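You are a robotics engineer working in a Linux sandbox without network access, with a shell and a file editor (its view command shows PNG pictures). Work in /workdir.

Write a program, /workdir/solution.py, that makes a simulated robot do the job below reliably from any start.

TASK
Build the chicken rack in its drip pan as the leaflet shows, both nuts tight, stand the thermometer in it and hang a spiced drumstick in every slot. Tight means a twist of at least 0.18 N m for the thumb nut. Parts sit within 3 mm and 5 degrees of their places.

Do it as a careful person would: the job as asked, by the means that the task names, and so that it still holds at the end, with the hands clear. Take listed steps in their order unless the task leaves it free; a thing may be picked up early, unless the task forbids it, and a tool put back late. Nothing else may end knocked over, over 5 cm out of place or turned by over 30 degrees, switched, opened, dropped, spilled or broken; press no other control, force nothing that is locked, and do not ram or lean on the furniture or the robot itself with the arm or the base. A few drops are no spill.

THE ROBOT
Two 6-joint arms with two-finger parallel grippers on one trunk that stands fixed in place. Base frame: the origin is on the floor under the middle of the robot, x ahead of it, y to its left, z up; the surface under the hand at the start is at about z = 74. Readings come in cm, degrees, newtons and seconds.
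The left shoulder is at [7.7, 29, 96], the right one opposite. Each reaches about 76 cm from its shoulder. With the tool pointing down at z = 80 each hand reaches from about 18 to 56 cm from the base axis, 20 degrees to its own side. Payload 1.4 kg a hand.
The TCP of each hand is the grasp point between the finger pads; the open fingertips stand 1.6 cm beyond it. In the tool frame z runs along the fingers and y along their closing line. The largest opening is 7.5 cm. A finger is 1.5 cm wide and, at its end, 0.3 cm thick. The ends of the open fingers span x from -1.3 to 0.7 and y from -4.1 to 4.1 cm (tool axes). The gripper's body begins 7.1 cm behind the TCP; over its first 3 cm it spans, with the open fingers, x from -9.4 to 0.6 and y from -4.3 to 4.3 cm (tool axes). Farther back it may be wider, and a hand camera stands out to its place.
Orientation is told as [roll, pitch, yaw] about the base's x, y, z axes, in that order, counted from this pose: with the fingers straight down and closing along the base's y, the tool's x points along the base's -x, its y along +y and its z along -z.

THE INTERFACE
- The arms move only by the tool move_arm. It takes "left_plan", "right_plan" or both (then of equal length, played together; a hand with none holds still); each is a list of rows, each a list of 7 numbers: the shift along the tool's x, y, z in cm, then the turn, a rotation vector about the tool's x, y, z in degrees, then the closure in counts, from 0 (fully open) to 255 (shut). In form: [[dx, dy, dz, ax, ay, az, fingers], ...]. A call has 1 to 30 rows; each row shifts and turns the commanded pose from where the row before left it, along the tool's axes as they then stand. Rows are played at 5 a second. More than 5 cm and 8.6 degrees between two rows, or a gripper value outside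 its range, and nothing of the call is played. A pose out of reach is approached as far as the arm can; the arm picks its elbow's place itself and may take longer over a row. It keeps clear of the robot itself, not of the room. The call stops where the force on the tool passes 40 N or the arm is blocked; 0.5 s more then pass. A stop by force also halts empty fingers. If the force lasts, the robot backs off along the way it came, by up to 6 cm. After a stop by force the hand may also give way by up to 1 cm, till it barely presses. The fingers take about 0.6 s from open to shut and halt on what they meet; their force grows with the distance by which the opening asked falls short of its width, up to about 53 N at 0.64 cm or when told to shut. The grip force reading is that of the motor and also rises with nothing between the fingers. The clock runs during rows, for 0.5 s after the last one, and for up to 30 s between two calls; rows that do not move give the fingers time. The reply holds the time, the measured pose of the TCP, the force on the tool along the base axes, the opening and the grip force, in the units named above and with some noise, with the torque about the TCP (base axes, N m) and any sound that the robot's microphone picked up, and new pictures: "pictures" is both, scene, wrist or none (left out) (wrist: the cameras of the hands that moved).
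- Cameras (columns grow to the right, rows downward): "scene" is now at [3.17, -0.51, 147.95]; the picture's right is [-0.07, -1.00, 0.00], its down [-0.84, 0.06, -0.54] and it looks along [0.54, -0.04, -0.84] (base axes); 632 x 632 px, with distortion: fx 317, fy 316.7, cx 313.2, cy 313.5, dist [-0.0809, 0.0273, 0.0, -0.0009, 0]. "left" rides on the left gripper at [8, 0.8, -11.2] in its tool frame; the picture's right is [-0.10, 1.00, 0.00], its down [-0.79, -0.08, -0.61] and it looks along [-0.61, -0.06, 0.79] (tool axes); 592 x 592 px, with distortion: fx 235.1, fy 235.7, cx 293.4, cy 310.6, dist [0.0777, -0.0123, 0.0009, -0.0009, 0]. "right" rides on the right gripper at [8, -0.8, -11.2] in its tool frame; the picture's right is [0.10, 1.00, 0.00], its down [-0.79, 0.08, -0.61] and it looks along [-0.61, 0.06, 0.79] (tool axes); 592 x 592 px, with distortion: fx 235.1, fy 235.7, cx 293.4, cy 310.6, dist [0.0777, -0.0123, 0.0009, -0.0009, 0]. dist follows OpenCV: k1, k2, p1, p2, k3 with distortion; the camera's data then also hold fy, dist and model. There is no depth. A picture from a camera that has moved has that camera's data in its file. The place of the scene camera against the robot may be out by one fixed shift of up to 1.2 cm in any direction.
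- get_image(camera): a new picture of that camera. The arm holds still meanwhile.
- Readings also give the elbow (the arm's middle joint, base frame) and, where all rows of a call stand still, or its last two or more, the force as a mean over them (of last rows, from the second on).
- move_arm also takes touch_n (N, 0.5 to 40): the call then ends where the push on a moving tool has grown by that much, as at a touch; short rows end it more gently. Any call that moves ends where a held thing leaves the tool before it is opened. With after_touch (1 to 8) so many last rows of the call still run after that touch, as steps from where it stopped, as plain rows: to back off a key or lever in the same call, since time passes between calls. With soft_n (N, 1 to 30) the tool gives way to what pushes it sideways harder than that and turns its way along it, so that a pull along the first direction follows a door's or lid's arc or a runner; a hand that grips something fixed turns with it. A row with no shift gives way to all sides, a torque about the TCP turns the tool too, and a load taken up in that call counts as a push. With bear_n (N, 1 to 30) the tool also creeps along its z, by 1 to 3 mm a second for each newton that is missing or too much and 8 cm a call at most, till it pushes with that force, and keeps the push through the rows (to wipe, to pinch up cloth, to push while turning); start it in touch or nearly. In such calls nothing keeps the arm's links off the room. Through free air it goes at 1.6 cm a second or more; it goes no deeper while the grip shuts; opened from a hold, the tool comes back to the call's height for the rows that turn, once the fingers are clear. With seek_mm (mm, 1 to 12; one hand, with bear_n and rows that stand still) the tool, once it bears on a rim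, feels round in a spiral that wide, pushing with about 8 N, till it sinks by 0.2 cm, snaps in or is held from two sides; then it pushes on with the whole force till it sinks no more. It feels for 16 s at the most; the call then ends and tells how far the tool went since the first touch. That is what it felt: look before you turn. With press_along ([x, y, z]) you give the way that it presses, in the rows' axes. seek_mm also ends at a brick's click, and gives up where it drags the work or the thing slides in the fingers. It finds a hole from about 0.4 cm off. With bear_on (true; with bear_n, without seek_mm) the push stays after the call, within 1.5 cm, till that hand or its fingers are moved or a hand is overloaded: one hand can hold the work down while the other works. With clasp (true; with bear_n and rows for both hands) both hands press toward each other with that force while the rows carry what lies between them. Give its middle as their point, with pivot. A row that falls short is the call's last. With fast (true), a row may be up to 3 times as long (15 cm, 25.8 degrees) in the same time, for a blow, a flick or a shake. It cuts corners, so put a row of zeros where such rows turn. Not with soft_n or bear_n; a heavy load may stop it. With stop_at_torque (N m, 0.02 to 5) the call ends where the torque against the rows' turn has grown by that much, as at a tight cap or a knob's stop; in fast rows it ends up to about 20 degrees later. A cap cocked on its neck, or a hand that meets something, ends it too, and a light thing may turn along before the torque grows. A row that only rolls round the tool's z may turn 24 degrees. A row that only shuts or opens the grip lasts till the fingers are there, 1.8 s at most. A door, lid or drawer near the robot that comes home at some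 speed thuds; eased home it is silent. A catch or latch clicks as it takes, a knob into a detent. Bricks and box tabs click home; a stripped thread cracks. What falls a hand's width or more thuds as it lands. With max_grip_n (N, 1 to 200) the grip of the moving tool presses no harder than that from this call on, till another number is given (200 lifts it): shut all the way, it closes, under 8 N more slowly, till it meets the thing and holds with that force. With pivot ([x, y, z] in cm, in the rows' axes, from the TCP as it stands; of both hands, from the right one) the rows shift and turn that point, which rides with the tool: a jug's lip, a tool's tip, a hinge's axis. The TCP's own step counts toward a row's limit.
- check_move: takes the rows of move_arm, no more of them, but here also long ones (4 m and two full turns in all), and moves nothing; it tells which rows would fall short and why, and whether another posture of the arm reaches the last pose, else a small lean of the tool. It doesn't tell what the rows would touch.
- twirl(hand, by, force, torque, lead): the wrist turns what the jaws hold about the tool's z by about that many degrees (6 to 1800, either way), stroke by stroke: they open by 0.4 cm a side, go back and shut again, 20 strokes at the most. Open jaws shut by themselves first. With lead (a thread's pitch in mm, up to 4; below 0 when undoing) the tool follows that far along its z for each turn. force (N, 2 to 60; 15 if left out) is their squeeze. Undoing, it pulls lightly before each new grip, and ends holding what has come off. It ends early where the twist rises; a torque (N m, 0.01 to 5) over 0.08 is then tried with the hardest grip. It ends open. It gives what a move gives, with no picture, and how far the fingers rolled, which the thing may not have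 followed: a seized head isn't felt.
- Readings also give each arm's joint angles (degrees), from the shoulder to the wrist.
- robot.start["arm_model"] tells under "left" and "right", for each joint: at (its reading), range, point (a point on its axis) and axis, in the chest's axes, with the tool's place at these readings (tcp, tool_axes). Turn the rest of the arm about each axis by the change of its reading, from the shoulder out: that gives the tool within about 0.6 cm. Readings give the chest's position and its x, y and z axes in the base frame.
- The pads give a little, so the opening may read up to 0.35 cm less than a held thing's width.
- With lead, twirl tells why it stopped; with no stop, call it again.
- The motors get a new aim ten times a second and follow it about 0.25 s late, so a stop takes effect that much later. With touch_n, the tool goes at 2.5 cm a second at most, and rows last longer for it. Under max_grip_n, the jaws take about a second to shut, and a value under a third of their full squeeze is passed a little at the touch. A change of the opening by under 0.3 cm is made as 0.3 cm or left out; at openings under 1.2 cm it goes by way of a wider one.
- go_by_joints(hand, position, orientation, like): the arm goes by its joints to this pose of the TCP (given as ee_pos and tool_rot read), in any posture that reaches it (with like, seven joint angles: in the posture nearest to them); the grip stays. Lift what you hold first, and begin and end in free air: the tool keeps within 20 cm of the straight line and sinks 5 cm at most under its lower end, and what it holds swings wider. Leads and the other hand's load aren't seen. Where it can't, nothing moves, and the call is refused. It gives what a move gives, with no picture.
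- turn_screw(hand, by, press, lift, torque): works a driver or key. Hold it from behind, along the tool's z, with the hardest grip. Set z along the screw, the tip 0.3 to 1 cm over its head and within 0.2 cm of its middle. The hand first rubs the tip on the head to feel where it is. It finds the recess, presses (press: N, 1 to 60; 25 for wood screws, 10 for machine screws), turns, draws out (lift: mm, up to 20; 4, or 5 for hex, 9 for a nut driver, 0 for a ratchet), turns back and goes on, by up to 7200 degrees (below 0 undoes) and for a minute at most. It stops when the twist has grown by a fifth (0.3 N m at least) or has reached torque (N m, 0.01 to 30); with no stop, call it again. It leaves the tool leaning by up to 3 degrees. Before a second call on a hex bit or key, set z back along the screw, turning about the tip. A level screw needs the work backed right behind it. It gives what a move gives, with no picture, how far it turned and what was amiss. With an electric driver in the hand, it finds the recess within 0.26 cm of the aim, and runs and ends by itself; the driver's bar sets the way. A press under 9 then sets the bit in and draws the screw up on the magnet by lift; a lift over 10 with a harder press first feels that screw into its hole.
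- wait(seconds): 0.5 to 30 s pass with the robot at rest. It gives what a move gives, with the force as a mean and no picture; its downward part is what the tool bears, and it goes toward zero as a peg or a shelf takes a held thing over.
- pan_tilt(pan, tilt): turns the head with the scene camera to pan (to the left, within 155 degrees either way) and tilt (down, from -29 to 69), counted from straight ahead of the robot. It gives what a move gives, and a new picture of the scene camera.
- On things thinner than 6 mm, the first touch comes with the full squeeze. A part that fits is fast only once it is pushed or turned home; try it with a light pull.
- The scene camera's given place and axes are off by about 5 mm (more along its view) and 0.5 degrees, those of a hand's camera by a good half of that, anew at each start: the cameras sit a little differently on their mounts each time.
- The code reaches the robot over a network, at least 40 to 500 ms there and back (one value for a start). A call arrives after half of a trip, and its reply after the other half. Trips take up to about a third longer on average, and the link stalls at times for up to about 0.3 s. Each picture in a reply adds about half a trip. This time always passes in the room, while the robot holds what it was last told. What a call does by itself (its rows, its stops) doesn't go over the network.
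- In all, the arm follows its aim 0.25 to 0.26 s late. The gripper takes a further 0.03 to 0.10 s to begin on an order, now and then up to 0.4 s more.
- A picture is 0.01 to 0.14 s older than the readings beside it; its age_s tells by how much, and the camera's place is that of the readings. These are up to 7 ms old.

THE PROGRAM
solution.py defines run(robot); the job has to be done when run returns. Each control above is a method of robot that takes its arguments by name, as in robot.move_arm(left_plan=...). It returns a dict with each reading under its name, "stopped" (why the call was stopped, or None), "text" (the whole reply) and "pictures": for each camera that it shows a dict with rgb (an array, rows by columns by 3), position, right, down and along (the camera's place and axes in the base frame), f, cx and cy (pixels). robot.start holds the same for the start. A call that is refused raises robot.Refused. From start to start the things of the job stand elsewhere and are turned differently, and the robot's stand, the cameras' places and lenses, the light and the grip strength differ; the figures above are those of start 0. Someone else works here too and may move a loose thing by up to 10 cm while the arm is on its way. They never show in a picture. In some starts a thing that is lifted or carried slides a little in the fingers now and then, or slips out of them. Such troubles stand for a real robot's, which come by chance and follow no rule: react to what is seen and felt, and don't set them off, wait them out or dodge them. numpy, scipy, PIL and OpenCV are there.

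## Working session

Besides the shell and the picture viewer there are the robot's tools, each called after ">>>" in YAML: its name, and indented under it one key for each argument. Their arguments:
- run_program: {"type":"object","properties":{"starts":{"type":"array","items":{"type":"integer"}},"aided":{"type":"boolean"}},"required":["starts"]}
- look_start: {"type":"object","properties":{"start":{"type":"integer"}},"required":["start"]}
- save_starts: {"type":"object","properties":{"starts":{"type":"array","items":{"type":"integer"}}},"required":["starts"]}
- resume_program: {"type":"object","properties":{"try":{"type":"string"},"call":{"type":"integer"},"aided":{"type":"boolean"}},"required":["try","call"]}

Start 0 reads:
time: 0.0
left_ee_pos: [30.75, 12.92, 97.98]
left_tool_rot: [-0.4, -0.2, -0.4]
left_force: [-0.7, -0.6, -0.2]
left_ft_torque: [0.01, 0.0, -0.01]
left_width: 7.5
left_grasp_force: 0.1
left_joint angles: [30.3, 14.2, 0.0, 88.6, 76.9, 89.8, 29.9]
left_elbow: [13.31, 25.7, 121.59]
right_ee_pos: [27.76, -18.49, 101.82]
right_tool_rot: [0.5, 0.1, 0.3]
right_force: [0.5, -1.0, -0.1]
right_ft_torque: [-0.02, -0.02, 0.0]
right_width: 7.5
right_grasp_force: 0.0
right_joint angles: [23.5, 3.4, 0.0, 92.4, 84.1, 89.5, 23.2]
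right_elbow: [9.31, -28.6, 122.41]
chest position: [0.01, 0.0, 95.99]
chest axes: [[1.0, -0.0002, 0.0], [0.0002, 1.0, 0.0], [0.0, 0.0, 1.0]]
head pan, tilt: [-3.8, 57.5]
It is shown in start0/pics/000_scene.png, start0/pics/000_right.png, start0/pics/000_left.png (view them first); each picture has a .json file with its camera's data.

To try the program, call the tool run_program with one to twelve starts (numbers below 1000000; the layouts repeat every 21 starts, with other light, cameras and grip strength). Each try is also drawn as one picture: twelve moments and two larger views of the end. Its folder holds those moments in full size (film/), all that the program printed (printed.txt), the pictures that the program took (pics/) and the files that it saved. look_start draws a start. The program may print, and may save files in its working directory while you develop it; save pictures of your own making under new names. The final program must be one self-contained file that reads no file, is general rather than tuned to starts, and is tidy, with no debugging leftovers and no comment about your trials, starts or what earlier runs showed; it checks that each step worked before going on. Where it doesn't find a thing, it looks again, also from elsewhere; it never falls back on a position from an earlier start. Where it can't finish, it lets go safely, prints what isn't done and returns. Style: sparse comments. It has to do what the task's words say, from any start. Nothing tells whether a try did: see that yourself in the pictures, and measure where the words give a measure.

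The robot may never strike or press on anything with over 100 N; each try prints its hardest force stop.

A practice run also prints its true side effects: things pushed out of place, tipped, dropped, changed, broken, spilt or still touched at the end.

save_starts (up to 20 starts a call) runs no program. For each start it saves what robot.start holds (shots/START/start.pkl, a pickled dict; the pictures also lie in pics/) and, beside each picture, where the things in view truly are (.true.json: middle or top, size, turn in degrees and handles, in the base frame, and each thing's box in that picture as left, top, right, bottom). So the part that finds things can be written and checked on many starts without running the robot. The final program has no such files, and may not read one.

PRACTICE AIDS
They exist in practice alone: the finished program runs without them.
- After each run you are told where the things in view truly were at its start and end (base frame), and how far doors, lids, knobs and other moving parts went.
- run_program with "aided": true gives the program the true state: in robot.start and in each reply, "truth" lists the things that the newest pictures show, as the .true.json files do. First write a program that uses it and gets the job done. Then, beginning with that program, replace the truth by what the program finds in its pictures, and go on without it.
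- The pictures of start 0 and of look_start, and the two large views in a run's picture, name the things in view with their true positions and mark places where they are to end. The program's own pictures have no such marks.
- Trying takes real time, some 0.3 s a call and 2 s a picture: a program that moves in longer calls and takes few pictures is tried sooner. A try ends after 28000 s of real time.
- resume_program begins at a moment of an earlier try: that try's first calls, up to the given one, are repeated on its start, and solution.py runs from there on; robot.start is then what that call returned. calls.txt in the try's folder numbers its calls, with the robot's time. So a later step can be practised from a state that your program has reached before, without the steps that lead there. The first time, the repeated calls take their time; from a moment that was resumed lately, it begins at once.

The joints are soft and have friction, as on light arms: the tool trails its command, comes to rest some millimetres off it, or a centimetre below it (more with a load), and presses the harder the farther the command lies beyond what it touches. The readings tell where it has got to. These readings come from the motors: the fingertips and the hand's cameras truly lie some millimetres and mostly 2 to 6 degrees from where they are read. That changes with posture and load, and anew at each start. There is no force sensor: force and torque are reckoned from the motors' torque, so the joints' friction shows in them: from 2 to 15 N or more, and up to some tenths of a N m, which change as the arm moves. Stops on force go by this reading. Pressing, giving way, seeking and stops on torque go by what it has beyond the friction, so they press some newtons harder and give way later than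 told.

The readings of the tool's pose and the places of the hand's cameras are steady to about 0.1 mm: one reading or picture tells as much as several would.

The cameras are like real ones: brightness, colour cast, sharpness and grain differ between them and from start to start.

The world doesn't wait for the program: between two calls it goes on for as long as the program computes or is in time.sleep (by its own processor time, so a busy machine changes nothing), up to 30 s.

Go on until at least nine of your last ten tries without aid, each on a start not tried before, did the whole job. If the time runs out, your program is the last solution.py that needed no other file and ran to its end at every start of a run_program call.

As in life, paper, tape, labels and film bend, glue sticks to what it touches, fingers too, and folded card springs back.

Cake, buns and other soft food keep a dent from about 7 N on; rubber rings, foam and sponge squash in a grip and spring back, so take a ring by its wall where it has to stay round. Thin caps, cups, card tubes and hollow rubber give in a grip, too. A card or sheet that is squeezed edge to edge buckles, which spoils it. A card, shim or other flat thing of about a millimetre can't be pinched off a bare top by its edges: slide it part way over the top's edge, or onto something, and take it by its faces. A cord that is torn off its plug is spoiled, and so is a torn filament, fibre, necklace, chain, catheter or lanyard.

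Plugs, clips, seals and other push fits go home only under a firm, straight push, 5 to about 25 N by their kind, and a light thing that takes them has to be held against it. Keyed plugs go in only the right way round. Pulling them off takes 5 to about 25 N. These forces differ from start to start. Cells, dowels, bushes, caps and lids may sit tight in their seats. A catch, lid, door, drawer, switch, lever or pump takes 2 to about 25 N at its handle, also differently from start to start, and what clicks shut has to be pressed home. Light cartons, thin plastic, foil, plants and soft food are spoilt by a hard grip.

```bash
cd /workdir; ls -laR . | head -60; cat start0/pics/*.json; nproc; free -g
```

```text
.:
total 16
drwxr-xr-x  4 agent agent 4096 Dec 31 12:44 .
drwxr-xr-x 22 root  root  4096 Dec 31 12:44 ..
drwxr-xr-x  2 agent agent 4096 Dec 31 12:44 pics
drwxr-xr-x  3 agent agent 4096 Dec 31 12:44 start0

./pics:
total 8
drwxr-xr-x 2 agent agent 4096 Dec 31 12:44 .
drwxr-xr-x 4 agent agent 4096 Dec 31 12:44 ..

./start0:
total 12
drwxr-xr-x 3 agent agent 4096 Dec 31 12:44 .
drwxr-xr-x 4 agent agent 4096 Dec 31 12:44 ..
drwxr-xr-x 2 agent agent 4096 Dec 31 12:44 pics

./start0/pics:
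total 1596
drwxr-xr-x 2 agent agent   4096 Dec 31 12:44 .
drwxr-xr-x 3 agent agent   4096 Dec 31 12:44 ..
-rw-r--r-- 1 agent agent    277 Jan  1  1970 000_left.json
-rw-r--r-- 1 agent agent 507608 Jan  1  1970 000_left.png
-rw-r--r-- 1 agent agent    276 Jan  1  1970 000_right.json
-rw-r--r-- 1 agent agent 497407 Jan  1  1970 000_right.png
-rw-r--r-- 1 agent agent    271 Jan  1  1970 000_scene.json
-rw-r--r-- 1 agent agent 602186 Jan  1  1970 000_scene.png
{"position": [22.74, 13.73, 109.02], "right": [0.1033, 0.9946, -0.0067], "down": [0.7848, -0.0774, 0.6149], "along": [0.6112, -0.0689, -0.7885], "f": 235.1, "cx": 293.4, "cy": 310.6, "fy": 235.7, "dist": [0.0777, -0.0123, 0.0009, -0.0009, 0], "model": "radial", "age_s": 0.018}{"position": [19.85, -19.39, 112.97], "right": [-0.1043, 0.9945, 0.0082], "down": [0.7877, 0.0775, 0.6111], "along": [0.6071, 0.0703, -0.7914], "f": 235.1, "cx": 293.4, "cy": 310.6, "fy": 235.7, "dist": [0.0777, -0.0123, 0.0009, -0.0009, 0], "model": "radial", "age_s": 0.044}{"position": [3.17, -0.51, 147.95], "right": [-0.0661, -0.9978, 0.0], "down": [-0.8411, 0.0557, -0.538], "along": [0.5368, -0.0356, -0.8429], "f": 317.0, "cx": 313.2, "cy": 313.5, "fy": 316.7, "dist": [-0.0809, 0.0273, 0.0, -0.0009, 0], "model": "radial", "age_s": 0.046}2
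               total        used        free      shared  buff/cache   available
Mem:               3           0           3           0           0           3
Swap:              0           0           0
```

View /workdir/start0/pics/000_scene.png

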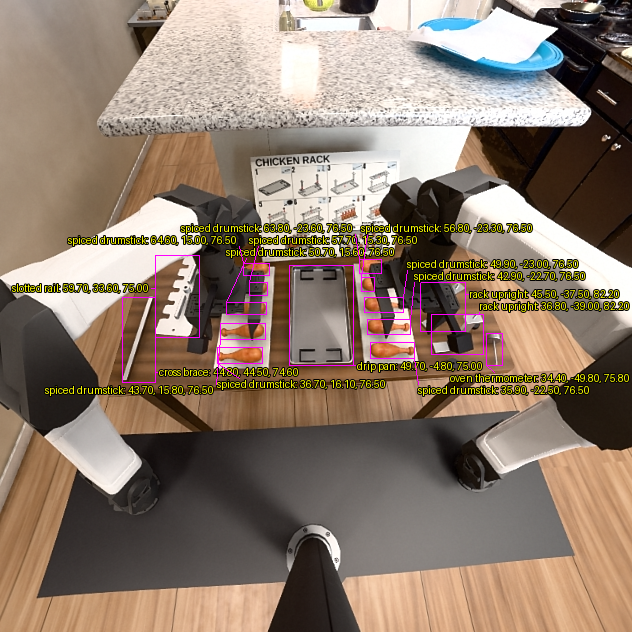

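View /workdir/start0/pics/000_right.png

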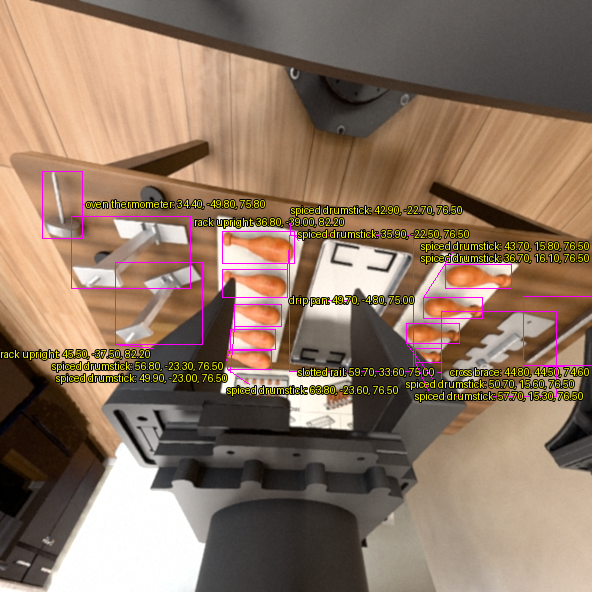

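View /workdir/start0/pics/000_left.png

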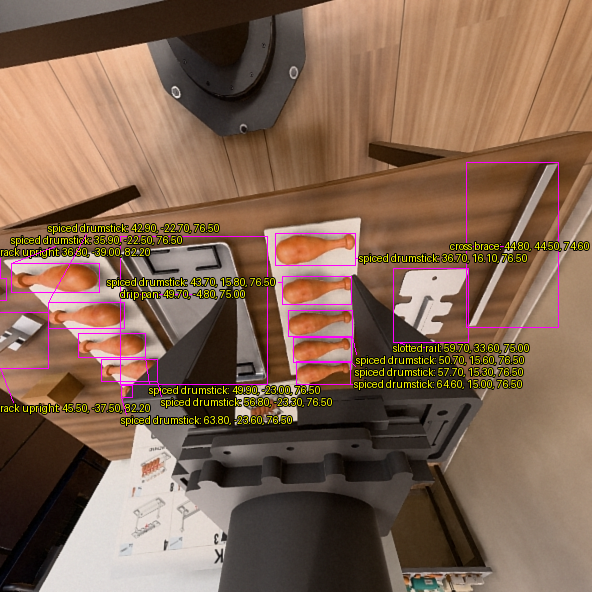

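>>> save_starts:
  starts: [0,1,2,3,4,5,6,7,8,9,10,11,12,13,14,15,16,17,18,19]

```text
shots/0: start.pkl, pics/000_scene.true.json, pics/000_right.true.json, pics/000_left.true.json
shots/1: start.pkl, pics/000_scene.true.json, pics/000_right.true.json, pics/000_left.true.json
shots/2: start.pkl, pics/000_scene.true.json, pics/000_right.true.json, pics/000_left.true.json
shots/3: start.pkl, pics/000_scene.true.json, pics/000_right.true.json, pics/000_left.true.json
shots/4: start.pkl, pics/000_scene.true.json, pics/000_right.true.json, pics/000_left.true.json
shots/5: start.pkl, pics/000_scene.true.json, pics/000_right.true.json, pics/000_left.true.json
shots/6: start.pkl, pics/000_scene.true.json, pics/000_right.true.json, pics/000_left.true.json
shots/7: start.pkl, pics/000_scene.true.json, pics/000_right.true.json, pics/000_left.true.json
shots/8: start.pkl, pics/000_scene.true.json, pics/000_right.true.json, pics/000_left.true.json
shots/9: start.pkl, pics/000_scene.true.json, pics/000_right.true.json, pics/000_left.true.json
shots/10: start.pkl, pics/000_scene.true.json, pics/000_right.true.json, pics/000_left.true.json
shots/11: start.pkl, pics/000_scene.true.json, pics/000_right.true.json, pics/000_left.true.json
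shots/12: start.pkl, pics/000_scene.true.json, pics/000_right.true.json, pics/000_left.true.json
shots/13: start.pkl, pics/000_scene.true.json, pics/000_right.true.json, pics/000_left.true.json
shots/14: start.pkl, pics/000_scene.true.json, pics/000_right.true.json, pics/000_left.true.json
shots/15: start.pkl, pics/000_scene.true.json, pics/000_right.true.json, pics/000_left.true.json
shots/16: start.pkl, pics/000_scene.true.json, pics/000_right.true.json, pics/000_left.true.json
shots/17: start.pkl, pics/000_scene.true.json, pics/000_right.true.json, pics/000_left.true.json
shots/18: start.pkl, pics/000_scene.true.json, pics/000_right.true.json, pics/000_left.true.json
shots/19: start.pkl, pics/000_scene.true.json, pics/000_right.true.json, pics/000_left.true.json
```

>>> look_start:
  start: 1

```text
time: 0.0
left_ee_pos: [27.93, 43.67, 95.13]
left_tool_rot: [-0.1, 1.0, 0.5]
left_force: [0.4, -0.7, -0.4]
left_ft_torque: [0.0, 0.04, -0.01]
left_width: 7.5
left_grasp_force: 0.0
left_joint angles: [-27.3, 6.7, 0.0, 104.3, 70.0, 90.4, -26.8]
left_elbow: [10.5, 32.3, 122.19]
right_ee_pos: [24.33, -48.57, 99.5]
right_tool_rot: [-0.3, 0.1, -0.5]
right_force: [-0.9, -0.4, 0.0]
right_ft_torque: [-0.01, 0.02, 0.01]
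right_width: 7.5
right_grasp_force: 0.1
right_joint angles: [-39.1, 4.6, 0.0, 96.4, 78.9, 90.3, -38.6]
right_elbow: [9.22, -32.6, 122.3]
chest position: [0.01, 0.0, 96.0]
chest axes: [[1.0, -0.0002, 0.0], [0.0002, 1.0, 0.0], [0.0, 0.0, 1.0]]
head pan, tilt: [-5.8, 63.6]
pictures: runs/002_start1/pics/000_scene.png, runs/002_start1/pics/000_right.png, runs/002_start1/pics/000_left.png
```

```bash
cd /workdir; cat shots/0/pics/000_scene.true.json; echo; python3 -c "
import pickle
d=pickle.load(open('shots/0/start.pkl','rb'))
for k,v in d.items():
    if k!='pictures': print(k, v)
    else:
        for c,p in v.items(): print(c,{a:b for a,b in p.items() if a!='rgb'})
"; python3 -V; pip list 2>/dev/null; which gcc g++ cc
```

```text
{"time_s": 0.0, "things": [{"name": "drip pan", "centre": [49.7, -4.8, 75.0], "size": [16.0, 32.0, 2.0], "yaw": -92.0, "tilt": 0, "foot_top_z": [74.0, 76.0], "box": [289, 265, 353, 365]}, {"name": "rack upright", "centre": [36.8, -39.0, 82.2], "size": [10.0, 2.8, 16.4], "yaw": -87.0, "tilt": 0, "foot_top_z": [74.0, 90.4], "box": [431, 314, 483, 354]}, {"name": "rack upright", "centre": [45.5, -37.5, 82.2], "size": [10.0, 2.8, 16.4], "yaw": -61.0, "tilt": 0, "foot_top_z": [74.0, 90.4], "box": [420, 282, 465, 331]}, {"name": "cross brace", "centre": [44.8, 44.5, 74.6], "size": [1.2, 25.7, 1.2], "yaw": -93.0, "tilt": 0, "foot_top_z": [74.0, 75.2], "box": [122, 297, 155, 382]}, {"name": "slotted rail", "centre": [59.7, 33.6, 75.0], "size": [10.0, 30.0, 2.0], "yaw": -98.0, "tilt": 0, "foot_top_z": [74.0, 76.0], "box": [155, 255, 199, 337]}, {"name": "oven thermometer", "centre": [34.4, -49.8, 75.8], "size": [3.6, 3.6, 8.3], "yaw": 75.0, "tilt": 90, "foot_top_z": [74.0, 77.6], "box": [486, 333, 502, 365]}, {"name": "spiced drumstick", "centre": [36.7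, 16.1, 76.5], "size": [4.0, 3.8, 11.5], "yaw": 178.0, "tilt": 96, "foot_top_z": [74.0, 79.0], "box": [217, 347, 262, 363]}, {"name": "spiced drumstick", "centre": [43.7, 15.8, 76.5], "size": [4.0, 3.8, 11.5], "yaw": 178.0, "tilt": 96, "foot_top_z": [74.0, 79.0], "box": [220, 323, 265, 339]}, {"name": "spiced drumstick", "centre": [50.7, 15.6, 76.5], "size": [4.0, 3.8, 11.5], "yaw": 178.0, "tilt": 96, "foot_top_z": [74.0, 79.0], "box": [226, 302, 266, 314]}, {"name": "spiced drumstick", "centre": [57.7, 15.3, 76.5], "size": [4.0, 3.8, 11.5], "yaw": 178.0, "tilt": 96, "foot_top_z": [74.0, 79.0], "box": [249, 282, 267, 295]}, {"name": "spiced drumstick", "centre": [64.6, 15.0, 76.5], "size": [4.0, 3.8, 11.5], "yaw": 178.0, "tilt": 96, "foot_top_z": [74.0, 79.0], "box": [243, 263, 269, 275]}, {"name": "spiced drumstick", "centre": [35.9, -22.5, 76.5], "size": [4.0, 3.8, 11.5], "yaw": -2.0, "tilt": 96, "foot_top_z": [74.0, 79.0], "box": [370, 342, 414, 358]}, {"name": "spiced drumstick", "centre": [42.9, -22.7, 76.5], "size": [4.0, 3.8, 11.5], "yaw": -2.0, "tilt": 96, "foot_top_z": [74.0, 79.0], "box": [367, 319, 410, 334]}, {"name": "spiced drumstick", "centre": [49.9, -23.0, 76.5], "size": [4.0, 3.8, 11.5], "yaw": -2.0, "tilt": 96, "foot_top_z": [74.0, 79.0], "box": [364, 297, 403, 312]}, {"name": "spiced drumstick", "centre": [56.8, -23.3, 76.5], "size": [4.0, 3.8, 11.5], "yaw": -2.0, "tilt": 96, "foot_top_z": [74.0, 79.0], "box": [361, 277, 374, 291]}, {"name": "spiced drumstick", "centre": [63.8, -23.6, 76.5], "size": [4.0, 3.8, 11.5], "yaw": -2.0, "tilt": 96, "foot_top_z": [74.0, 79.0], "box": [359, 259, 381, 273]}]}
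stopped None
text time: 0.0
left_ee_pos: [30.75, 12.92, 97.98]
left_tool_rot: [-0.4, -0.2, -0.4]
left_force: [-0.7, -0.6, -0.2]
left_ft_torque: [0.01, 0.0, -0.01]
left_width: 7.5
left_grasp_force: 0.1
left_joint angles: [30.3, 14.2, 0.0, 88.6, 76.9, 89.8, 29.9]
left_elbow: [13.31, 25.7, 121.59]
right_ee_pos: [27.76, -18.49, 101.82]
right_tool_rot: [0.5, 0.1, 0.3]
right_force: [0.5, -1.0, -0.1]
right_ft_torque: [-0.02, -0.02, 0.0]
right_width: 7.5
right_grasp_force: 0.0
right_joint angles: [23.5, 3.4, 0.0, 92.4, 84.1, 89.5, 23.2]
right_elbow: [9.31, -28.6, 122.41]
chest position: [0.01, 0.0, 95.99]
chest axes: [[1.0, -0.0002, 0.0], [0.0002, 1.0, 0.0], [0.0, 0.0, 1.0]]
head pan, tilt: [-3.8, 57.5]
time 0.0
left_ee_pos [30.75, 12.92, 97.98]
left_tool_rot [-0.4, -0.2, -0.4]
left_force [-0.7, -0.6, -0.2]
left_ft_torque [0.01, 0.0, -0.01]
left_width 7.5
left_grasp_force 0.1
left_joint angles [30.3, 14.2, 0.0, 88.6, 76.9, 89.8, 29.9]
left_elbow [13.31, 25.7, 121.59]
right_ee_pos [27.76, -18.49, 101.82]
right_tool_rot [0.5, 0.1, 0.3]
right_force [0.5, -1.0, -0.1]
right_ft_torque [-0.02, -0.02, 0.0]
right_width 7.5
right_grasp_force 0.0
right_joint angles [23.5, 3.4, 0.0, 92.4, 84.1, 89.5, 23.2]
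right_elbow [9.31, -28.6, 122.41]
chest position [0.01, 0.0, 95.99]
chest axes [[1.0, -0.0002, 0.0], [0.0002, 1.0, 0.0], [0.0, 0.0, 1.0]]
head pan, tilt [-3.8, 57.5]
scene {'position': array([  3.17,  -0.51, 147.95]), 'right': array([-0.0661, -0.9978,  0.    ]), 'down': array([-0.8411,  0.0557, -0.538 ]), 'along': array([ 0.5368, -0.0356, -0.8429]), 'f': 317.0, 'cx': 313.2, 'cy': 313.5, 'fy': 316.7, 'dist': array([-0.0809,  0.0273,  0.    , -0.0009,  0.    ]), 'model': 'radial', 'age_s': 0.046}
right {'position': array([ 19.85, -19.39, 112.97]), 'right': array([-0.1043,  0.9945,  0.0082]), 'down': array([0.7877, 0.0775, 0.6111]), 'along': array([ 0.6071,  0.0703, -0.7914]), 'f': 235.1, 'cx': 293.4, 'cy': 310.6, 'fy': 235.7, 'dist': array([ 0.0777, -0.0123,  0.0009, -0.0009,  0.    ]), 'model': 'radial', 'age_s': 0.044}
left {'position': array([ 22.74,  13.73, 109.02]), 'right': array([ 0.1033,  0.9946, -0.0067]), 'down': array([ 0.7848, -0.0774,  0.6149]), 'along': array([ 0.6112, -0.0689, -0.7885]), 'f': 235.1, 'cx': 293.4, 'cy': 310.6, 'fy': 235.7, 'dist': array([ 0.0777, -0.0123,  0.0009, -0.0009,  0.    ]), 'model': 'radial', 'age_s': 0.018}
arm_model {'left': {'at': [30.31, 14.15, 0.0, 88.62, 76.92, 89.77, 29.91], 'range': [[-148.0, 173.0], [-88.0, 118.0], [0.0, 0.0], [2.0, 175.0], [-88.0, 88.0], [2.0, 178.0], [-118.0, 118.0]], 'point': [[6.0, 30.0, -4.09], [7.73, 28.99, 0.0], [7.73, 28.99, 0.0], [13.3, 25.73, 25.6], [35.07, 13.0, 26.04], [38.52, 10.99, 18.66], [35.12, 12.96, 15.11]], 'axis': [[0.0, 0.0, -1.0], [0.5046, 0.8633, 0.0], [0.0, 0.0, 0.0], [0.5046, 0.8633, 0.0], [0.5046, 0.8633, 0.0], [0.8633, -0.5046, 0.0055], [-0.0027, 0.0062, 1.0]], 'slides': [False, False, False, False, False, False, False], 'tcp': [30.75, 12.91, 1.99], 'tool_axes': [[-1.0, 0.007, -0.0028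], [0.007, 1.0, -0.0061], [0.0027, -0.0062, -1.0]]}, 'right': {'at': [23.49, 3.43, 0.0, 92.4, 84.1, 89.47, 23.15], 'range': [[-148.0, 173.0], [-88.0, 118.0], [0.0, 0.0], [2.0, 175.0], [-88.0, 88.0], [2.0, 178.0], [-118.0, 118.0]], 'point': [[6.0, -30.0, -4.09], [7.83, -29.2, 0.0], [7.83, -29.2, 0.0], [9.28, -28.57, 26.35], [32.19, -18.61, 29.83], [35.83, -17.04, 22.44], [32.19, -18.58, 18.91]], 'axis': [[0.0, 0.0, 1.0], [-0.3986, 0.9171, 0.0], [0.0, 0.0, 0.0], [-0.3986, 0.9171, 0.0], [-0.3986, 0.9171, 0.0], [-0.9171, -0.3986, -0.0014], [-0.0024, 0.009, -1.0]], 'slides': [False, False, False, False, False, False, False], 'tcp': [27.76, -18.49, 5.82], 'tool_axes': [[-1.0, -0.0059, 0.0024], [-0.0059, 0.9999, 0.0091], [-0.0024, 0.009, -1.0]]}}
Python 3.13.15which: no gcc in (/usr/local/sbin:/usr/local/bin:/usr/sbin:/usr/bin:/sbin:/bin)
which: no g++ in (/usr/local/sbin:/usr/local/bin:/usr/sbin:/usr/bin:/sbin:/bin)
which: no cc in (/usr/local/sbin:/usr/local/bin:/usr/sbin:/usr/bin:/sbin:/bin)
```

View /workdir/runs/002_start1/pics/000_scene.png

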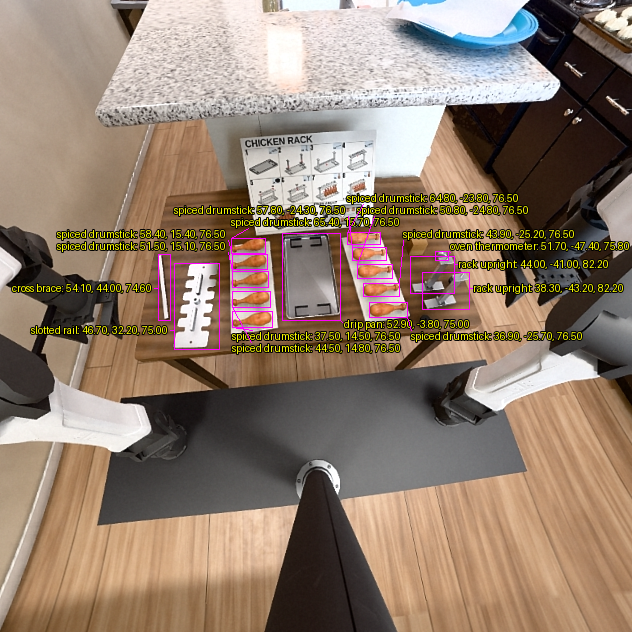

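```bash
cd /workdir; mkdir -p v; python3 -c "
import numpy, scipy, cv2, PIL; print(numpy.__version__, scipy.__version__, cv2.__version__, PIL.__version__)
import pkgutil; print([m.name for m in pkgutil.iter_modules() if 'site-packages' in str(m.module_finder)])
"
cat > v/lay.py <<'E'
import json,pickle,numpy as np,cv2
for s in range(20):
    seen={}
    for c in ['scene','left','right']:
        for t in json.load(open(f'shots/{s}/pics/000_{c}.true.json'))['things']:
            seen[(t['name'],tuple(t['centre']))]=t
    print('start',s)
    ds=[]
    for (n,c),t in seen.items():
        if 'drum' in n: ds.append((c[0],c[1],t['yaw'],t['size'][2])); continue
        print('   ',n,c,t['size'],t['yaw'],t['tilt'])
    print('   ',len(ds),ds[0],ds[4],ds[5],ds[-1])
E
python3 v/lay.py
python3 -c "
import pickle,numpy as np,cv2
for g in range(2):
    ims=[]
    for s in range(10*g,10*g+10):
        d=pickle.load(open(f'shots/{s}/start.pkl','rb'))
        im=d['pictures']['scene']['rgb'][130:430,60:570,::-1]
        im=cv2.resize(im,None,fx=1.3,fy=1.3,interpolation=cv2.INTER_CUBIC)
        cv2.putText(im,str(s),(5,25),0,1,(0,0,255),2)
        ims.append(im)
    cv2.imwrite(f'v/m{g}.png',np.vstack([np.hstack(ims[i:i+2]) for i in range(0,10,2)]))
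"
```

```text
2.3.5 1.16.1 4.12.0 12.3.0
['OpenGL', 'PIL', 'absl', 'etils', 'fsspec', 'glfw', 'importlib_resources', 'mujoco', 'numpy', 'scipy', 'typing_extensions', 'zipp']
start 0
    drip pan (49.7, -4.8, 75.0) [16.0, 32.0, 2.0] -92.0 0
    rack upright (36.8, -39.0, 82.2) [10.0, 2.8, 16.4] -87.0 0
    rack upright (45.5, -37.5, 82.2) [10.0, 2.8, 16.4] -61.0 0
    cross brace (44.8, 44.5, 74.6) [1.2, 25.7, 1.2] -93.0 0
    slotted rail (59.7, 33.6, 75.0) [10.0, 30.0, 2.0] -98.0 0
    oven thermometer (34.4, -49.8, 75.8) [3.6, 3.6, 8.3] 75.0 90
    10 (36.7, 16.1, 178.0, 11.5) (64.6, 15.0, 178.0, 11.5) (35.9, -22.5, -2.0, 11.5) (63.8, -23.6, -2.0, 11.5)
start 1
    drip pan (52.9, -3.8, 75.0) [16.0, 32.0, 2.0] -91.0 0
    rack upright (38.3, -43.2, 82.2) [10.0, 2.8, 16.4] -84.0 0
    rack upright (44.0, -41.0, 82.2) [10.0, 2.8, 16.4] -90.0 0
    cross brace (54.1, 44.0, 74.6) [1.2, 25.7, 1.2] -76.0 0
    slotted rail (46.7, 32.2, 75.0) [10.0, 30.0, 2.0] -94.0 0
    oven thermometer (51.7, -47.4, 75.8) [3.6, 3.6, 8.3] 64.0 90
    10 (37.5, 14.5, -178.0, 11.5) (65.4, 15.7, -178.0, 11.5) (36.9, -25.7, 4.0, 11.5) (64.8, -23.8, 4.0, 11.5)
start 2
    drip pan (38.6, -5.4, 75.0) [16.0, 32.0, 2.0] -92.0 0
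    rack upright (27.5, -38.2, 82.2) [10.0, 2.8, 16.4] -77.0 0
    rack upright (36.4, -46.1, 82.2) [10.0, 2.8, 16.4] -78.0 0
    cross brace (34.5, 45.5, 74.6) [1.2, 25.7, 1.2] 106.0 0
    slotted rail (39.2, 32.8, 75.0) [10.0, 30.0, 2.0] -89.0 0
    oven thermometer (44.4, -35.5, 75.8) [3.6, 3.6, 8.3] 157.0 90
    10 (24.1, 17.1, 178.0, 11.5) (52.1, 16.2, 178.0, 11.5) (26.5, -22.7, 0.0, 11.5) (54.5, -22.7, 0.0, 11.5)
start 3
    drip pan (44.9, -10.4, 75.0) [16.0, 32.0, 2.0] 87.0 0
    rack upright (33.7, -47.5, 82.2) [10.0, 2.8, 16.4] -79.0 0
    rack upright (40.3, -46.7, 82.2) [10.0, 2.8, 16.4] -92.0 0
    cross brace (49.4, 39.4, 74.6) [1.2, 25.7, 1.2] -87.0 0
    slotted rail (43.9, 29.3, 75.0) [10.0, 30.0, 2.0] -93.0 0
    oven thermometer (27.2, -47.7, 75.8) [3.6, 3.6, 8.3] 6.0 90
    10 (32.9, 14.6, 176.0, 11.5) (60.9, 12.8, 176.0, 11.5) (31.8, -28.9, -5.0, 11.5) (59.6, -31.4, -5.0, 11.5)
start 4
    drip pan (36.1, -5.2, 75.0) [16.0, 32.0, 2.0] -80.0 0
    rack upright (22.7, -44.5, 82.2) [10.0, 2.8, 16.4] -84.0 0
    rack upright (30.7, -46.0, 82.2) [10.0, 2.8, 16.4] -102.0 0
    cross brace (34.9, 41.1, 74.6) [1.2, 25.7, 1.2] -91.0 0
    slotted rail (37.6, 29.2, 75.0) [10.0, 30.0, 2.0] -87.0 0
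    oven thermometer (55.2, -49.7, 75.8) [3.6, 3.6, 8.3] -49.0 90
    10 (20.0, 14.9, 179.0, 11.5) (48.0, 14.4, 179.0, 11.5) (22.4, -25.7, -2.0, 11.5) (50.4, -26.7, -2.0, 11.5)
start 5
    drip pan (52.7, -2.4, 75.0) [16.0, 32.0, 2.0] -90.0 0
    rack upright (36.1, -40.2, 82.2) [10.0, 2.8, 16.4] -79.0 0
    rack upright (51.5, -38.9, 82.2) [10.0, 2.8, 16.4] -113.0 0
    cross brace (52.6, 44.3, 74.6) [1.2, 25.7, 1.2] -104.0 0
    slotted rail (49.0, 32.7, 75.0) [10.0, 30.0, 2.0] -89.0 0
    oven thermometer (69.1, -44.7, 75.8) [3.6, 3.6, 8.3] 134.0 90
    10 (36.9, 16.6, -177.0, 11.5) (64.8, 17.8, -177.0, 11.5) (35.5, -24.9, 3.0, 11.5) (63.4, -23.5, 3.0, 11.5)
start 6
    drip pan (43.4, -1.7, 75.0) [16.0, 32.0, 2.0] -82.0 0
    rack upright (33.7, -42.7, 82.2) [10.0, 2.8, 16.4] -86.0 0
    rack upright (41.5, -38.2, 82.2) [10.0, 2.8, 16.4] -68.0 0
    cross brace (50.2, 43.3, 74.6) [1.2, 25.7, 1.2] 97.0 0
    slotted rail (44.9, 33.7, 75.0) [10.0, 30.0, 2.0] -86.0 0
    oven thermometer (57.1, -52.3, 75.8) [3.6, 3.6, 8.3] -41.0 90
    10 (31.2, 17.5, -179.0, 11.5) (59.2, 17.9, -179.0, 11.5) (31.8, -22.0, 1.0, 11.5) (59.8, -21.4, 1.0, 11.5)
start 7
    drip pan (41.0, -2.2, 75.0) [16.0, 32.0, 2.0] 98.0 0
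    rack upright (25.9, -44.6, 82.2) [10.0, 2.8, 16.4] -115.0 0
    rack upright (38.8, -41.1, 82.2) [10.0, 2.8, 16.4] -103.0 0
    cross brace (50.2, 44.7, 74.6) [1.2, 25.7, 1.2] -77.0 0
    slotted rail (48.3, 33.0, 75.0) [10.0, 30.0, 2.0] -93.0 0
    oven thermometer (61.8, -41.9, 75.8) [3.6, 3.6, 8.3] 28.0 90
    10 (25.9, 17.3, -178.0, 11.5) (53.9, 18.2, -178.0, 11.5) (24.7, -25.1, 1.0, 11.5) (52.7, -24.4, 1.0, 11.5)
start 8
    drip pan (42.4, -2.9, 75.0) [16.0, 32.0, 2.0] -89.0 0
    rack upright (26.4, -38.2, 82.2) [10.0, 2.8, 16.4] -60.0 0
    rack upright (35.8, -42.4, 82.2) [10.0, 2.8, 16.4] -91.0 0
    cross brace (36.3, 43.1, 74.6) [1.2, 25.7, 1.2] -86.0 0
    slotted rail (49.3, 32.5, 75.0) [10.0, 30.0, 2.0] -93.0 0
    oven thermometer (50.7, -49.3, 75.8) [3.6, 3.6, 8.3] 116.0 90
    10 (27.9, 14.7, -179.0, 11.5) (55.9, 15.2, -179.0, 11.5) (24.0, -22.3, 1.0, 11.5) (52.0, -21.6, 1.0, 11.5)
start 9
    drip pan (54.0, -5.2, 75.0) [16.0, 32.0, 2.0] -91.0 0
    rack upright (43.6, -42.5, 82.2) [10.0, 2.8, 16.4] -102.0 0
    rack upright (51.6, -43.8, 82.2) [10.0, 2.8, 16.4] -66.0 0
    cross brace (55.3, 40.6, 74.6) [1.2, 25.7, 1.2] 83.0 0
    slotted rail (56.1, 29.7, 75.0) [10.0, 30.0, 2.0] -85.0 0
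    oven thermometer (76.5, -47.3, 75.8) [3.6, 3.6, 8.3] 105.0 90
    10 (41.5, 14.6, 180.0, 11.5) (69.5, 14.5, 180.0, 11.5) (40.3, -25.1, -1.0, 11.5) (68.3, -25.7, -1.0, 11.5)
start 10
    drip pan (56.2, -2.6, 75.0) [16.0, 32.0, 2.0] -86.0 0
    rack upright (43.1, -46.0, 82.2) [10.0, 2.8, 16.4] -79.0 0
    rack upright (57.2, -46.1, 82.2) [10.0, 2.8, 16.4] -81.0 0
    cross brace (51.0, 46.0, 74.6) [1.2, 25.7, 1.2] -98.0 0
    slotted rail (54.0, 35.0, 75.0) [10.0, 30.0, 2.0] -94.0 0
    oven thermometer (75.2, -35.5, 75.8) [3.6, 3.6, 8.3] 24.0 90
    10 (42.1, 18.8, 178.0, 11.5) (70.1, 18.1, 178.0, 11.5) (40.9, -22.0, 0.0, 11.5) (68.9, -22.0, 0.0, 11.5)
start 11
    drip pan (46.7, -2.4, 75.0) [16.0, 32.0, 2.0] -91.0 0
    rack upright (32.1, -36.5, 82.2) [10.0, 2.8, 16.4] -68.0 0
    rack upright (42.8, -38.5, 82.2) [10.0, 2.8, 16.4] -83.0 0
    cross brace (40.6, 44.3, 74.6) [1.2, 25.7, 1.2] -93.0 0
    slotted rail (43.8, 33.8, 75.0) [10.0, 30.0, 2.0] -86.0 0
    oven thermometer (67.5, -39.6, 75.8) [3.6, 3.6, 8.3] -35.0 90
    10 (32.6, 18.1, 176.0, 11.5) (60.5, 16.4, 176.0, 11.5) (32.8, -22.7, 6.0, 11.5) (60.6, -19.6, 6.0, 11.5)
start 12
    drip pan (38.7, -1.9, 75.0) [16.0, 32.0, 2.0] 88.0 0
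    rack upright (25.0, -39.5, 82.2) [10.0, 2.8, 16.4] -75.0 0
    rack upright (33.5, -40.3, 82.2) [10.0, 2.8, 16.4] -87.0 0
    cross brace (43.5, 43.1, 74.6) [1.2, 25.7, 1.2] -87.0 0
    slotted rail (41.7, 33.4, 75.0) [10.0, 30.0, 2.0] -97.0 0
    oven thermometer (41.4, -47.4, 75.8) [3.6, 3.6, 8.3] -134.0 90
    10 (28.1, 16.3, -180.0, 11.5) (56.1, 16.3, -180.0, 11.5) (28.1, -22.8, 3.0, 11.5) (56.1, -21.5, 3.0, 11.5)
start 13
    drip pan (48.9, -3.3, 75.0) [16.0, 32.0, 2.0] -90.0 0
    rack upright (33.9, -43.8, 82.2) [10.0, 2.8, 16.4] -93.0 0
    rack upright (39.0, -43.0, 82.2) [10.0, 2.8, 16.4] -94.0 0
    cross brace (44.3, 44.1, 74.6) [1.2, 25.7, 1.2] -85.0 0
    slotted rail (47.8, 33.7, 75.0) [10.0, 30.0, 2.0] -90.0 0
    oven thermometer (66.1, -52.1, 75.8) [3.6, 3.6, 8.3] -152.0 90
    10 (34.7, 16.6, -174.0, 11.5) (62.5, 19.8, -174.0, 11.5) (37.4, -24.7, 2.0, 11.5) (65.4, -23.8, 2.0, 11.5)
start 14
    drip pan (42.6, -1.2, 75.0) [16.0, 32.0, 2.0] -90.0 0
    rack upright (26.2, -37.5, 82.2) [10.0, 2.8, 16.4] -87.0 0
    rack upright (33.8, -37.6, 82.2) [10.0, 2.8, 16.4] -103.0 0
    cross brace (37.4, 45.6, 74.6) [1.2, 25.7, 1.2] 87.0 0
    slotted rail (38.1, 34.2, 75.0) [10.0, 30.0, 2.0] -103.0 0
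    oven thermometer (56.3, -34.0, 75.8) [3.6, 3.6, 8.3] 77.0 90
    10 (26.6, 17.3, 180.0, 11.5) (54.6, 17.2, 180.0, 11.5) (27.8, -23.4, 5.0, 11.5) (55.7, -20.8, 5.0, 11.5)
start 15
    drip pan (45.1, -3.2, 75.0) [16.0, 32.0, 2.0] -90.0 0
    rack upright (32.1, -45.6, 82.2) [10.0, 2.8, 16.4] -89.0 0
    rack upright (39.5, -39.9, 82.2) [10.0, 2.8, 16.4] -89.0 0
    cross brace (43.2, 41.9, 74.6) [1.2, 25.7, 1.2] -86.0 0
    slotted rail (56.4, 31.0, 75.0) [10.0, 30.0, 2.0] -96.0 0
    oven thermometer (65.3, -33.4, 75.8) [3.6, 3.6, 8.3] 122.0 90
    10 (33.2, 14.8, -180.0, 11.5) (61.2, 14.8, -180.0, 11.5) (29.4, -25.4, 4.0, 11.5) (57.3, -23.5, 4.0, 11.5)
start 16
    drip pan (41.0, -3.7, 75.0) [16.0, 32.0, 2.0] -86.0 0
    rack upright (25.5, -42.8, 82.2) [10.0, 2.8, 16.4] -102.0 0
    rack upright (38.4, -37.4, 82.2) [10.0, 2.8, 16.4] -109.0 0
    cross brace (34.4, 45.0, 74.6) [1.2, 25.7, 1.2] 102.0 0
    slotted rail (40.0, 32.2, 75.0) [10.0, 30.0, 2.0] 99.0 0
    oven thermometer (63.0, -42.9, 75.8) [3.6, 3.6, 8.3] 61.0 90
    10 (26.0, 14.3, -180.0, 11.5) (54.0, 14.3, -180.0, 11.5) (25.7, -22.8, -1.0, 11.5) (53.7, -23.1, -1.0, 11.5)
start 17
    drip pan (52.1, -5.6, 75.0) [16.0, 32.0, 2.0] -91.0 0
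    rack upright (36.5, -40.2, 82.2) [10.0, 2.8, 16.4] -93.0 0
    rack upright (49.2, -41.1, 82.2) [10.0, 2.8, 16.4] -71.0 0
    cross brace (44.6, 46.2, 74.6) [1.2, 25.7, 1.2] 83.0 0
    slotted rail (53.6, 33.3, 75.0) [10.0, 30.0, 2.0] -105.0 0
    oven thermometer (37.3, -50.4, 75.8) [3.6, 3.6, 8.3] 178.0 90
    10 (37.3, 14.0, 177.0, 11.5) (65.3, 12.8, 177.0, 11.5) (38.2, -23.6, 1.0, 11.5) (66.2, -23.0, 1.0, 11.5)
start 18
    drip pan (37.3, -1.6, 75.0) [16.0, 32.0, 2.0] -89.0 0
    rack upright (25.3, -45.1, 82.2) [10.0, 2.8, 16.4] -70.0 0
    rack upright (43.4, -42.5, 82.2) [10.0, 2.8, 16.4] -77.0 0
    cross brace (44.3, 45.6, 74.6) [1.2, 25.7, 1.2] -91.0 0
    slotted rail (46.4, 34.6, 75.0) [10.0, 30.0, 2.0] -93.0 0
    oven thermometer (63.8, -45.3, 75.8) [3.6, 3.6, 8.3] 141.0 90
    10 (24.4, 19.3, 177.0, 11.5) (52.4, 18.0, 177.0, 11.5) (26.5, -26.1, 1.0, 11.5) (54.5, -25.6, 1.0, 11.5)
start 19
    drip pan (38.5, -2.6, 75.0) [16.0, 32.0, 2.0] -83.0 0
    rack upright (25.2, -41.5, 82.2) [10.0, 2.8, 16.4] -89.0 0
    rack upright (33.6, -45.6, 82.2) [10.0, 2.8, 16.4] -88.0 0
    cross brace (41.8, 44.8, 74.6) [1.2, 25.7, 1.2] 69.0 0
    slotted rail (41.0, 31.9, 75.0) [10.0, 30.0, 2.0] -86.0 0
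    oven thermometer (34.6, -35.4, 75.8) [3.6, 3.6, 8.3] 77.0 90
    10 (24.8, 16.7, 180.0, 11.5) (52.8, 16.5, 180.0, 11.5) (27.0, -22.4, 1.0, 11.5) (55.0, -22.1, 1.0, 11.5)
```

View /workdir/v/m0.png

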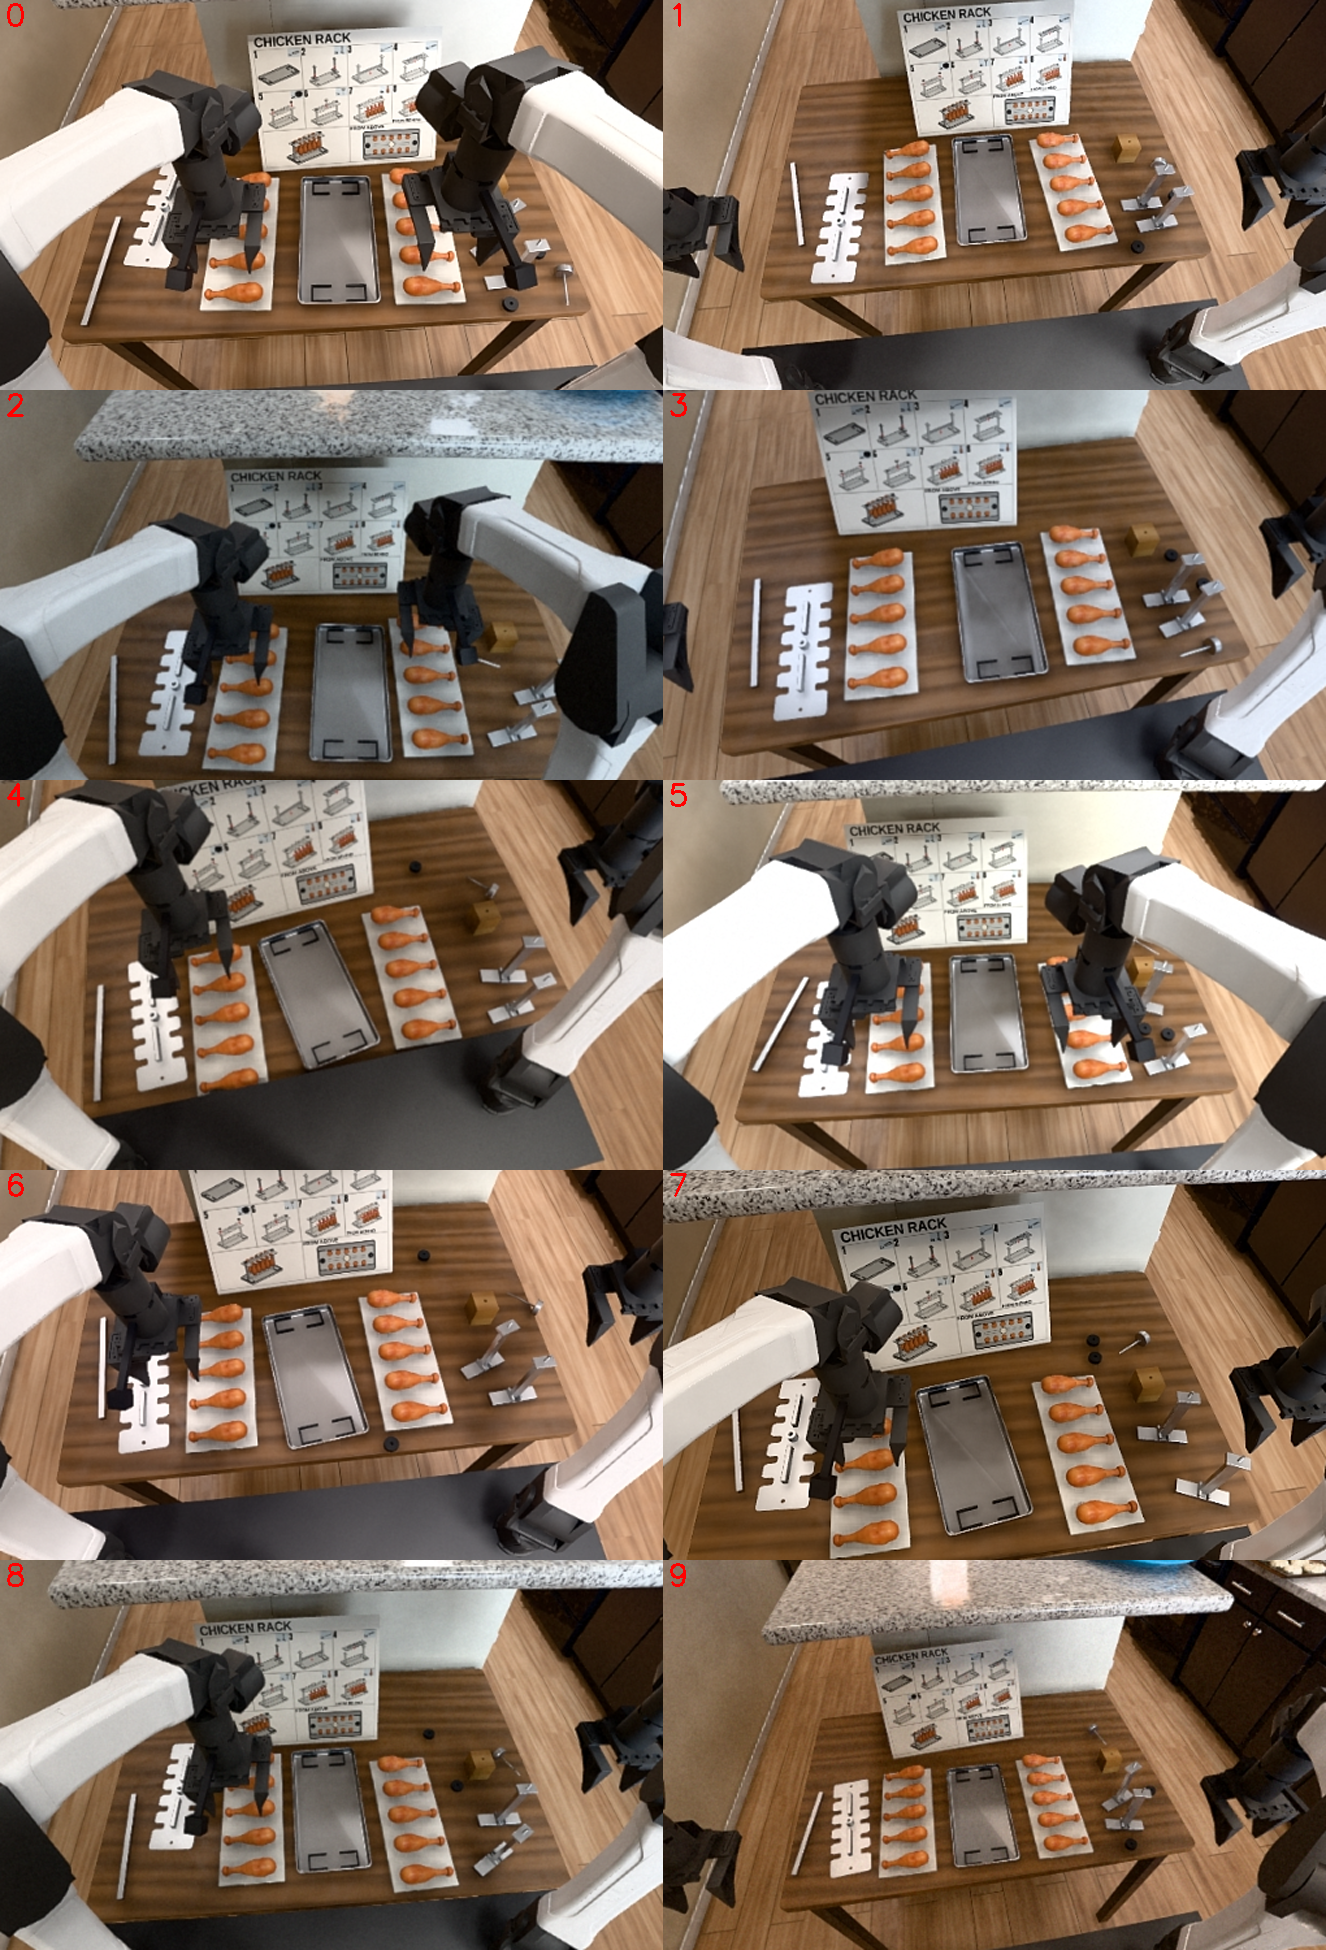

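```bash
cd /workdir; mkdir -p src
cat > src/base0.py <<'E'
import math
import pickle
import numpy as np
import cv2
from scipy.spatial.transform import Rotation as Rot

R0 = np.diag([-1.0, 1.0, -1.0])
def rpy(r, p, y):
    return Rot.from_euler('xyz', [r, p, y], degrees=True).as_matrix() @ R0
def pose(p, R):
    T = np.eye(4); T[:3, :3] = R; T[:3, 3] = p
    return T
class Bot:
    def __init__(s, robot):
        s.r = robot; s.last = robot.start
        s.cmd = {h: s.read(h) for h in ('left', 'right')}
        s.g = {'left': 0, 'right': 0}
        s.log = []
    def read(s, h):
        return pose(s.last[h + '_ee_pos'], rpy(*s.last[h + '_tool_rot']))
    def rec(s, tag):
        d = {k: v for k, v in s.last.items()}
        d['tag'] = tag; d['cmd'] = {h: s.cmd[h].copy() for h in s.cmd}
        s.log.append(d)
    def go(s, h, p, R, g=None, step=3.0, astep=7.0, hold=0, **kw):
        if g is not None: s.g[h] = g
        A = s.cmd[h]; p = np.array(p, float)
        rv = Rot.from_matrix(A[:3, :3].T @ R).as_rotvec()
        n = max(1, math.ceil(np.linalg.norm(p - A[:3, 3]) / step), math.ceil(np.degrees(np.linalg.norm(rv)) / astep))
        rows = []
        for i in range(n):
            Ri = A[:3, :3] @ Rot.from_rotvec(rv * i / n).as_matrix()
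            rows.append([*map(float, Ri.T @ (p - A[:3, 3]) / n), *map(float, np.degrees(rv) / n), s.g[h]])
        rows += [[0] * 6 + [s.g[h]]] * hold
        while rows:
            s.last = s.r.move_arm(**{h + '_plan': rows[:30]}, **kw); rows = rows[30:]
        s.cmd[h] = pose(p, R)
        M = s.read(h)
        print(h, 'cmd', p.round(2), 'err', (M[:3, 3] - p).round(2), np.degrees(Rot.from_matrix(M[:3, :3] @ R.T).as_rotvec()).round(1), 'F', s.last[h + '_force'], 'q', s.last[h + '_joint angles'], s.last['stopped'])
        s.rec('go')
    def pic(s, cam, tag=''):
        r = s.r.get_image(camera=cam)
        s.last = {**s.last, **r}
        s.rec('pic ' + tag)
        s.last.pop('pictures', None)
    def save(s):
        pickle.dump(s.log, open('log.pkl', 'wb'))
E
cat src/base0.py > solution.py; cat >> solution.py <<'E'
def run(robot):
    b = Bot(robot)
    b.rec('start')
    print([m for m in dir(robot) if not m.startswith('_')])
    b.go('left', (25, 48, 100), rpy(0, 0, 0))
    print(b.last['text'])
    b.go('right', (25, -50, 103), rpy(0, -10, 0))
    b.pic('scene')
    print(b.last['text']); print(b.last.keys())
    for p, o in [((50, -6, 96), (0, -25, 0)), ((54, 2, 92), (0, -25, 0)), ((54, -12, 92), (0, -25, 0)),
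                 ((52, -12, 85), (0, -15, 0)), ((52, 2, 85), (0, -15, 0)), ((46, -2, 80), (0, 0, 0)), ((30, -2, 84), (0, 20, 0)), ((24, -2, 80), (0, 0, 0))]:
        b.go('right', p, rpy(*o), hold=2)
        b.pic('right')
    b.save()
E
python3 - <<'E'
import pickle,cv2
d=pickle.load(open('/workdir/shots/18/start.pkl','rb'))
print(d['text'])
cv2.imwrite('/workdir/v/a.png',cv2.resize(d['pictures']['scene']['rgb'][100:480,100:540,::-1],None,fx=2,fy=2,interpolation=cv2.INTER_CUBIC))
print({k:v for k,v in d['pictures']['scene'].items() if k!='rgb'})
E
```

```text
time: 0.0
left_ee_pos: [30.84, 12.2, 95.49]
left_tool_rot: [-0.7, 0.0, -0.6]
left_force: [-0.9, 0.1, 0.3]
left_ft_torque: [0.01, 0.01, 0.01]
left_width: 7.5
left_grasp_force: 0.0
left_joint angles: [31.1, 15.3, 0.0, 92.9, 71.5, 89.4, 30.5]
left_elbow: [13.69, 25.4, 121.5]
right_ee_pos: [34.37, -19.32, 95.44]
right_tool_rot: [0.6, -0.1, 0.3]
right_force: [0.1, 0.5, 0.5]
right_ft_torque: [-0.07, 0.0, -0.02]
right_width: 7.5
right_grasp_force: 0.1
right_joint angles: [17.8, 15.9, 0.0, 92.2, 71.6, 89.4, 17.5]
right_elbow: [14.8, -27.19, 121.38]
chest position: [-0.01, 0.02, 96.01]
chest axes: [[1.0, -0.0002, 0.0], [0.0002, 1.0, 0.0], [0.0, 0.0, 1.0]]
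head pan, tilt: [-10.5, 63.5]
{'position': array([  2.23,  -1.26, 147.17]), 'right': array([-0.1817, -0.9833,  0.    ]), 'down': array([-0.8803,  0.1627, -0.4456]), 'along': array([ 0.4382, -0.081 , -0.8952]), 'f': 269.7, 'cx': 313.2, 'cy': 313.5, 'fy': 269.4, 'dist': array([-0.0809,  0.0273,  0.    , -0.0009,  0.    ]), 'model': 'radial', 'age_s': 0.046}
```

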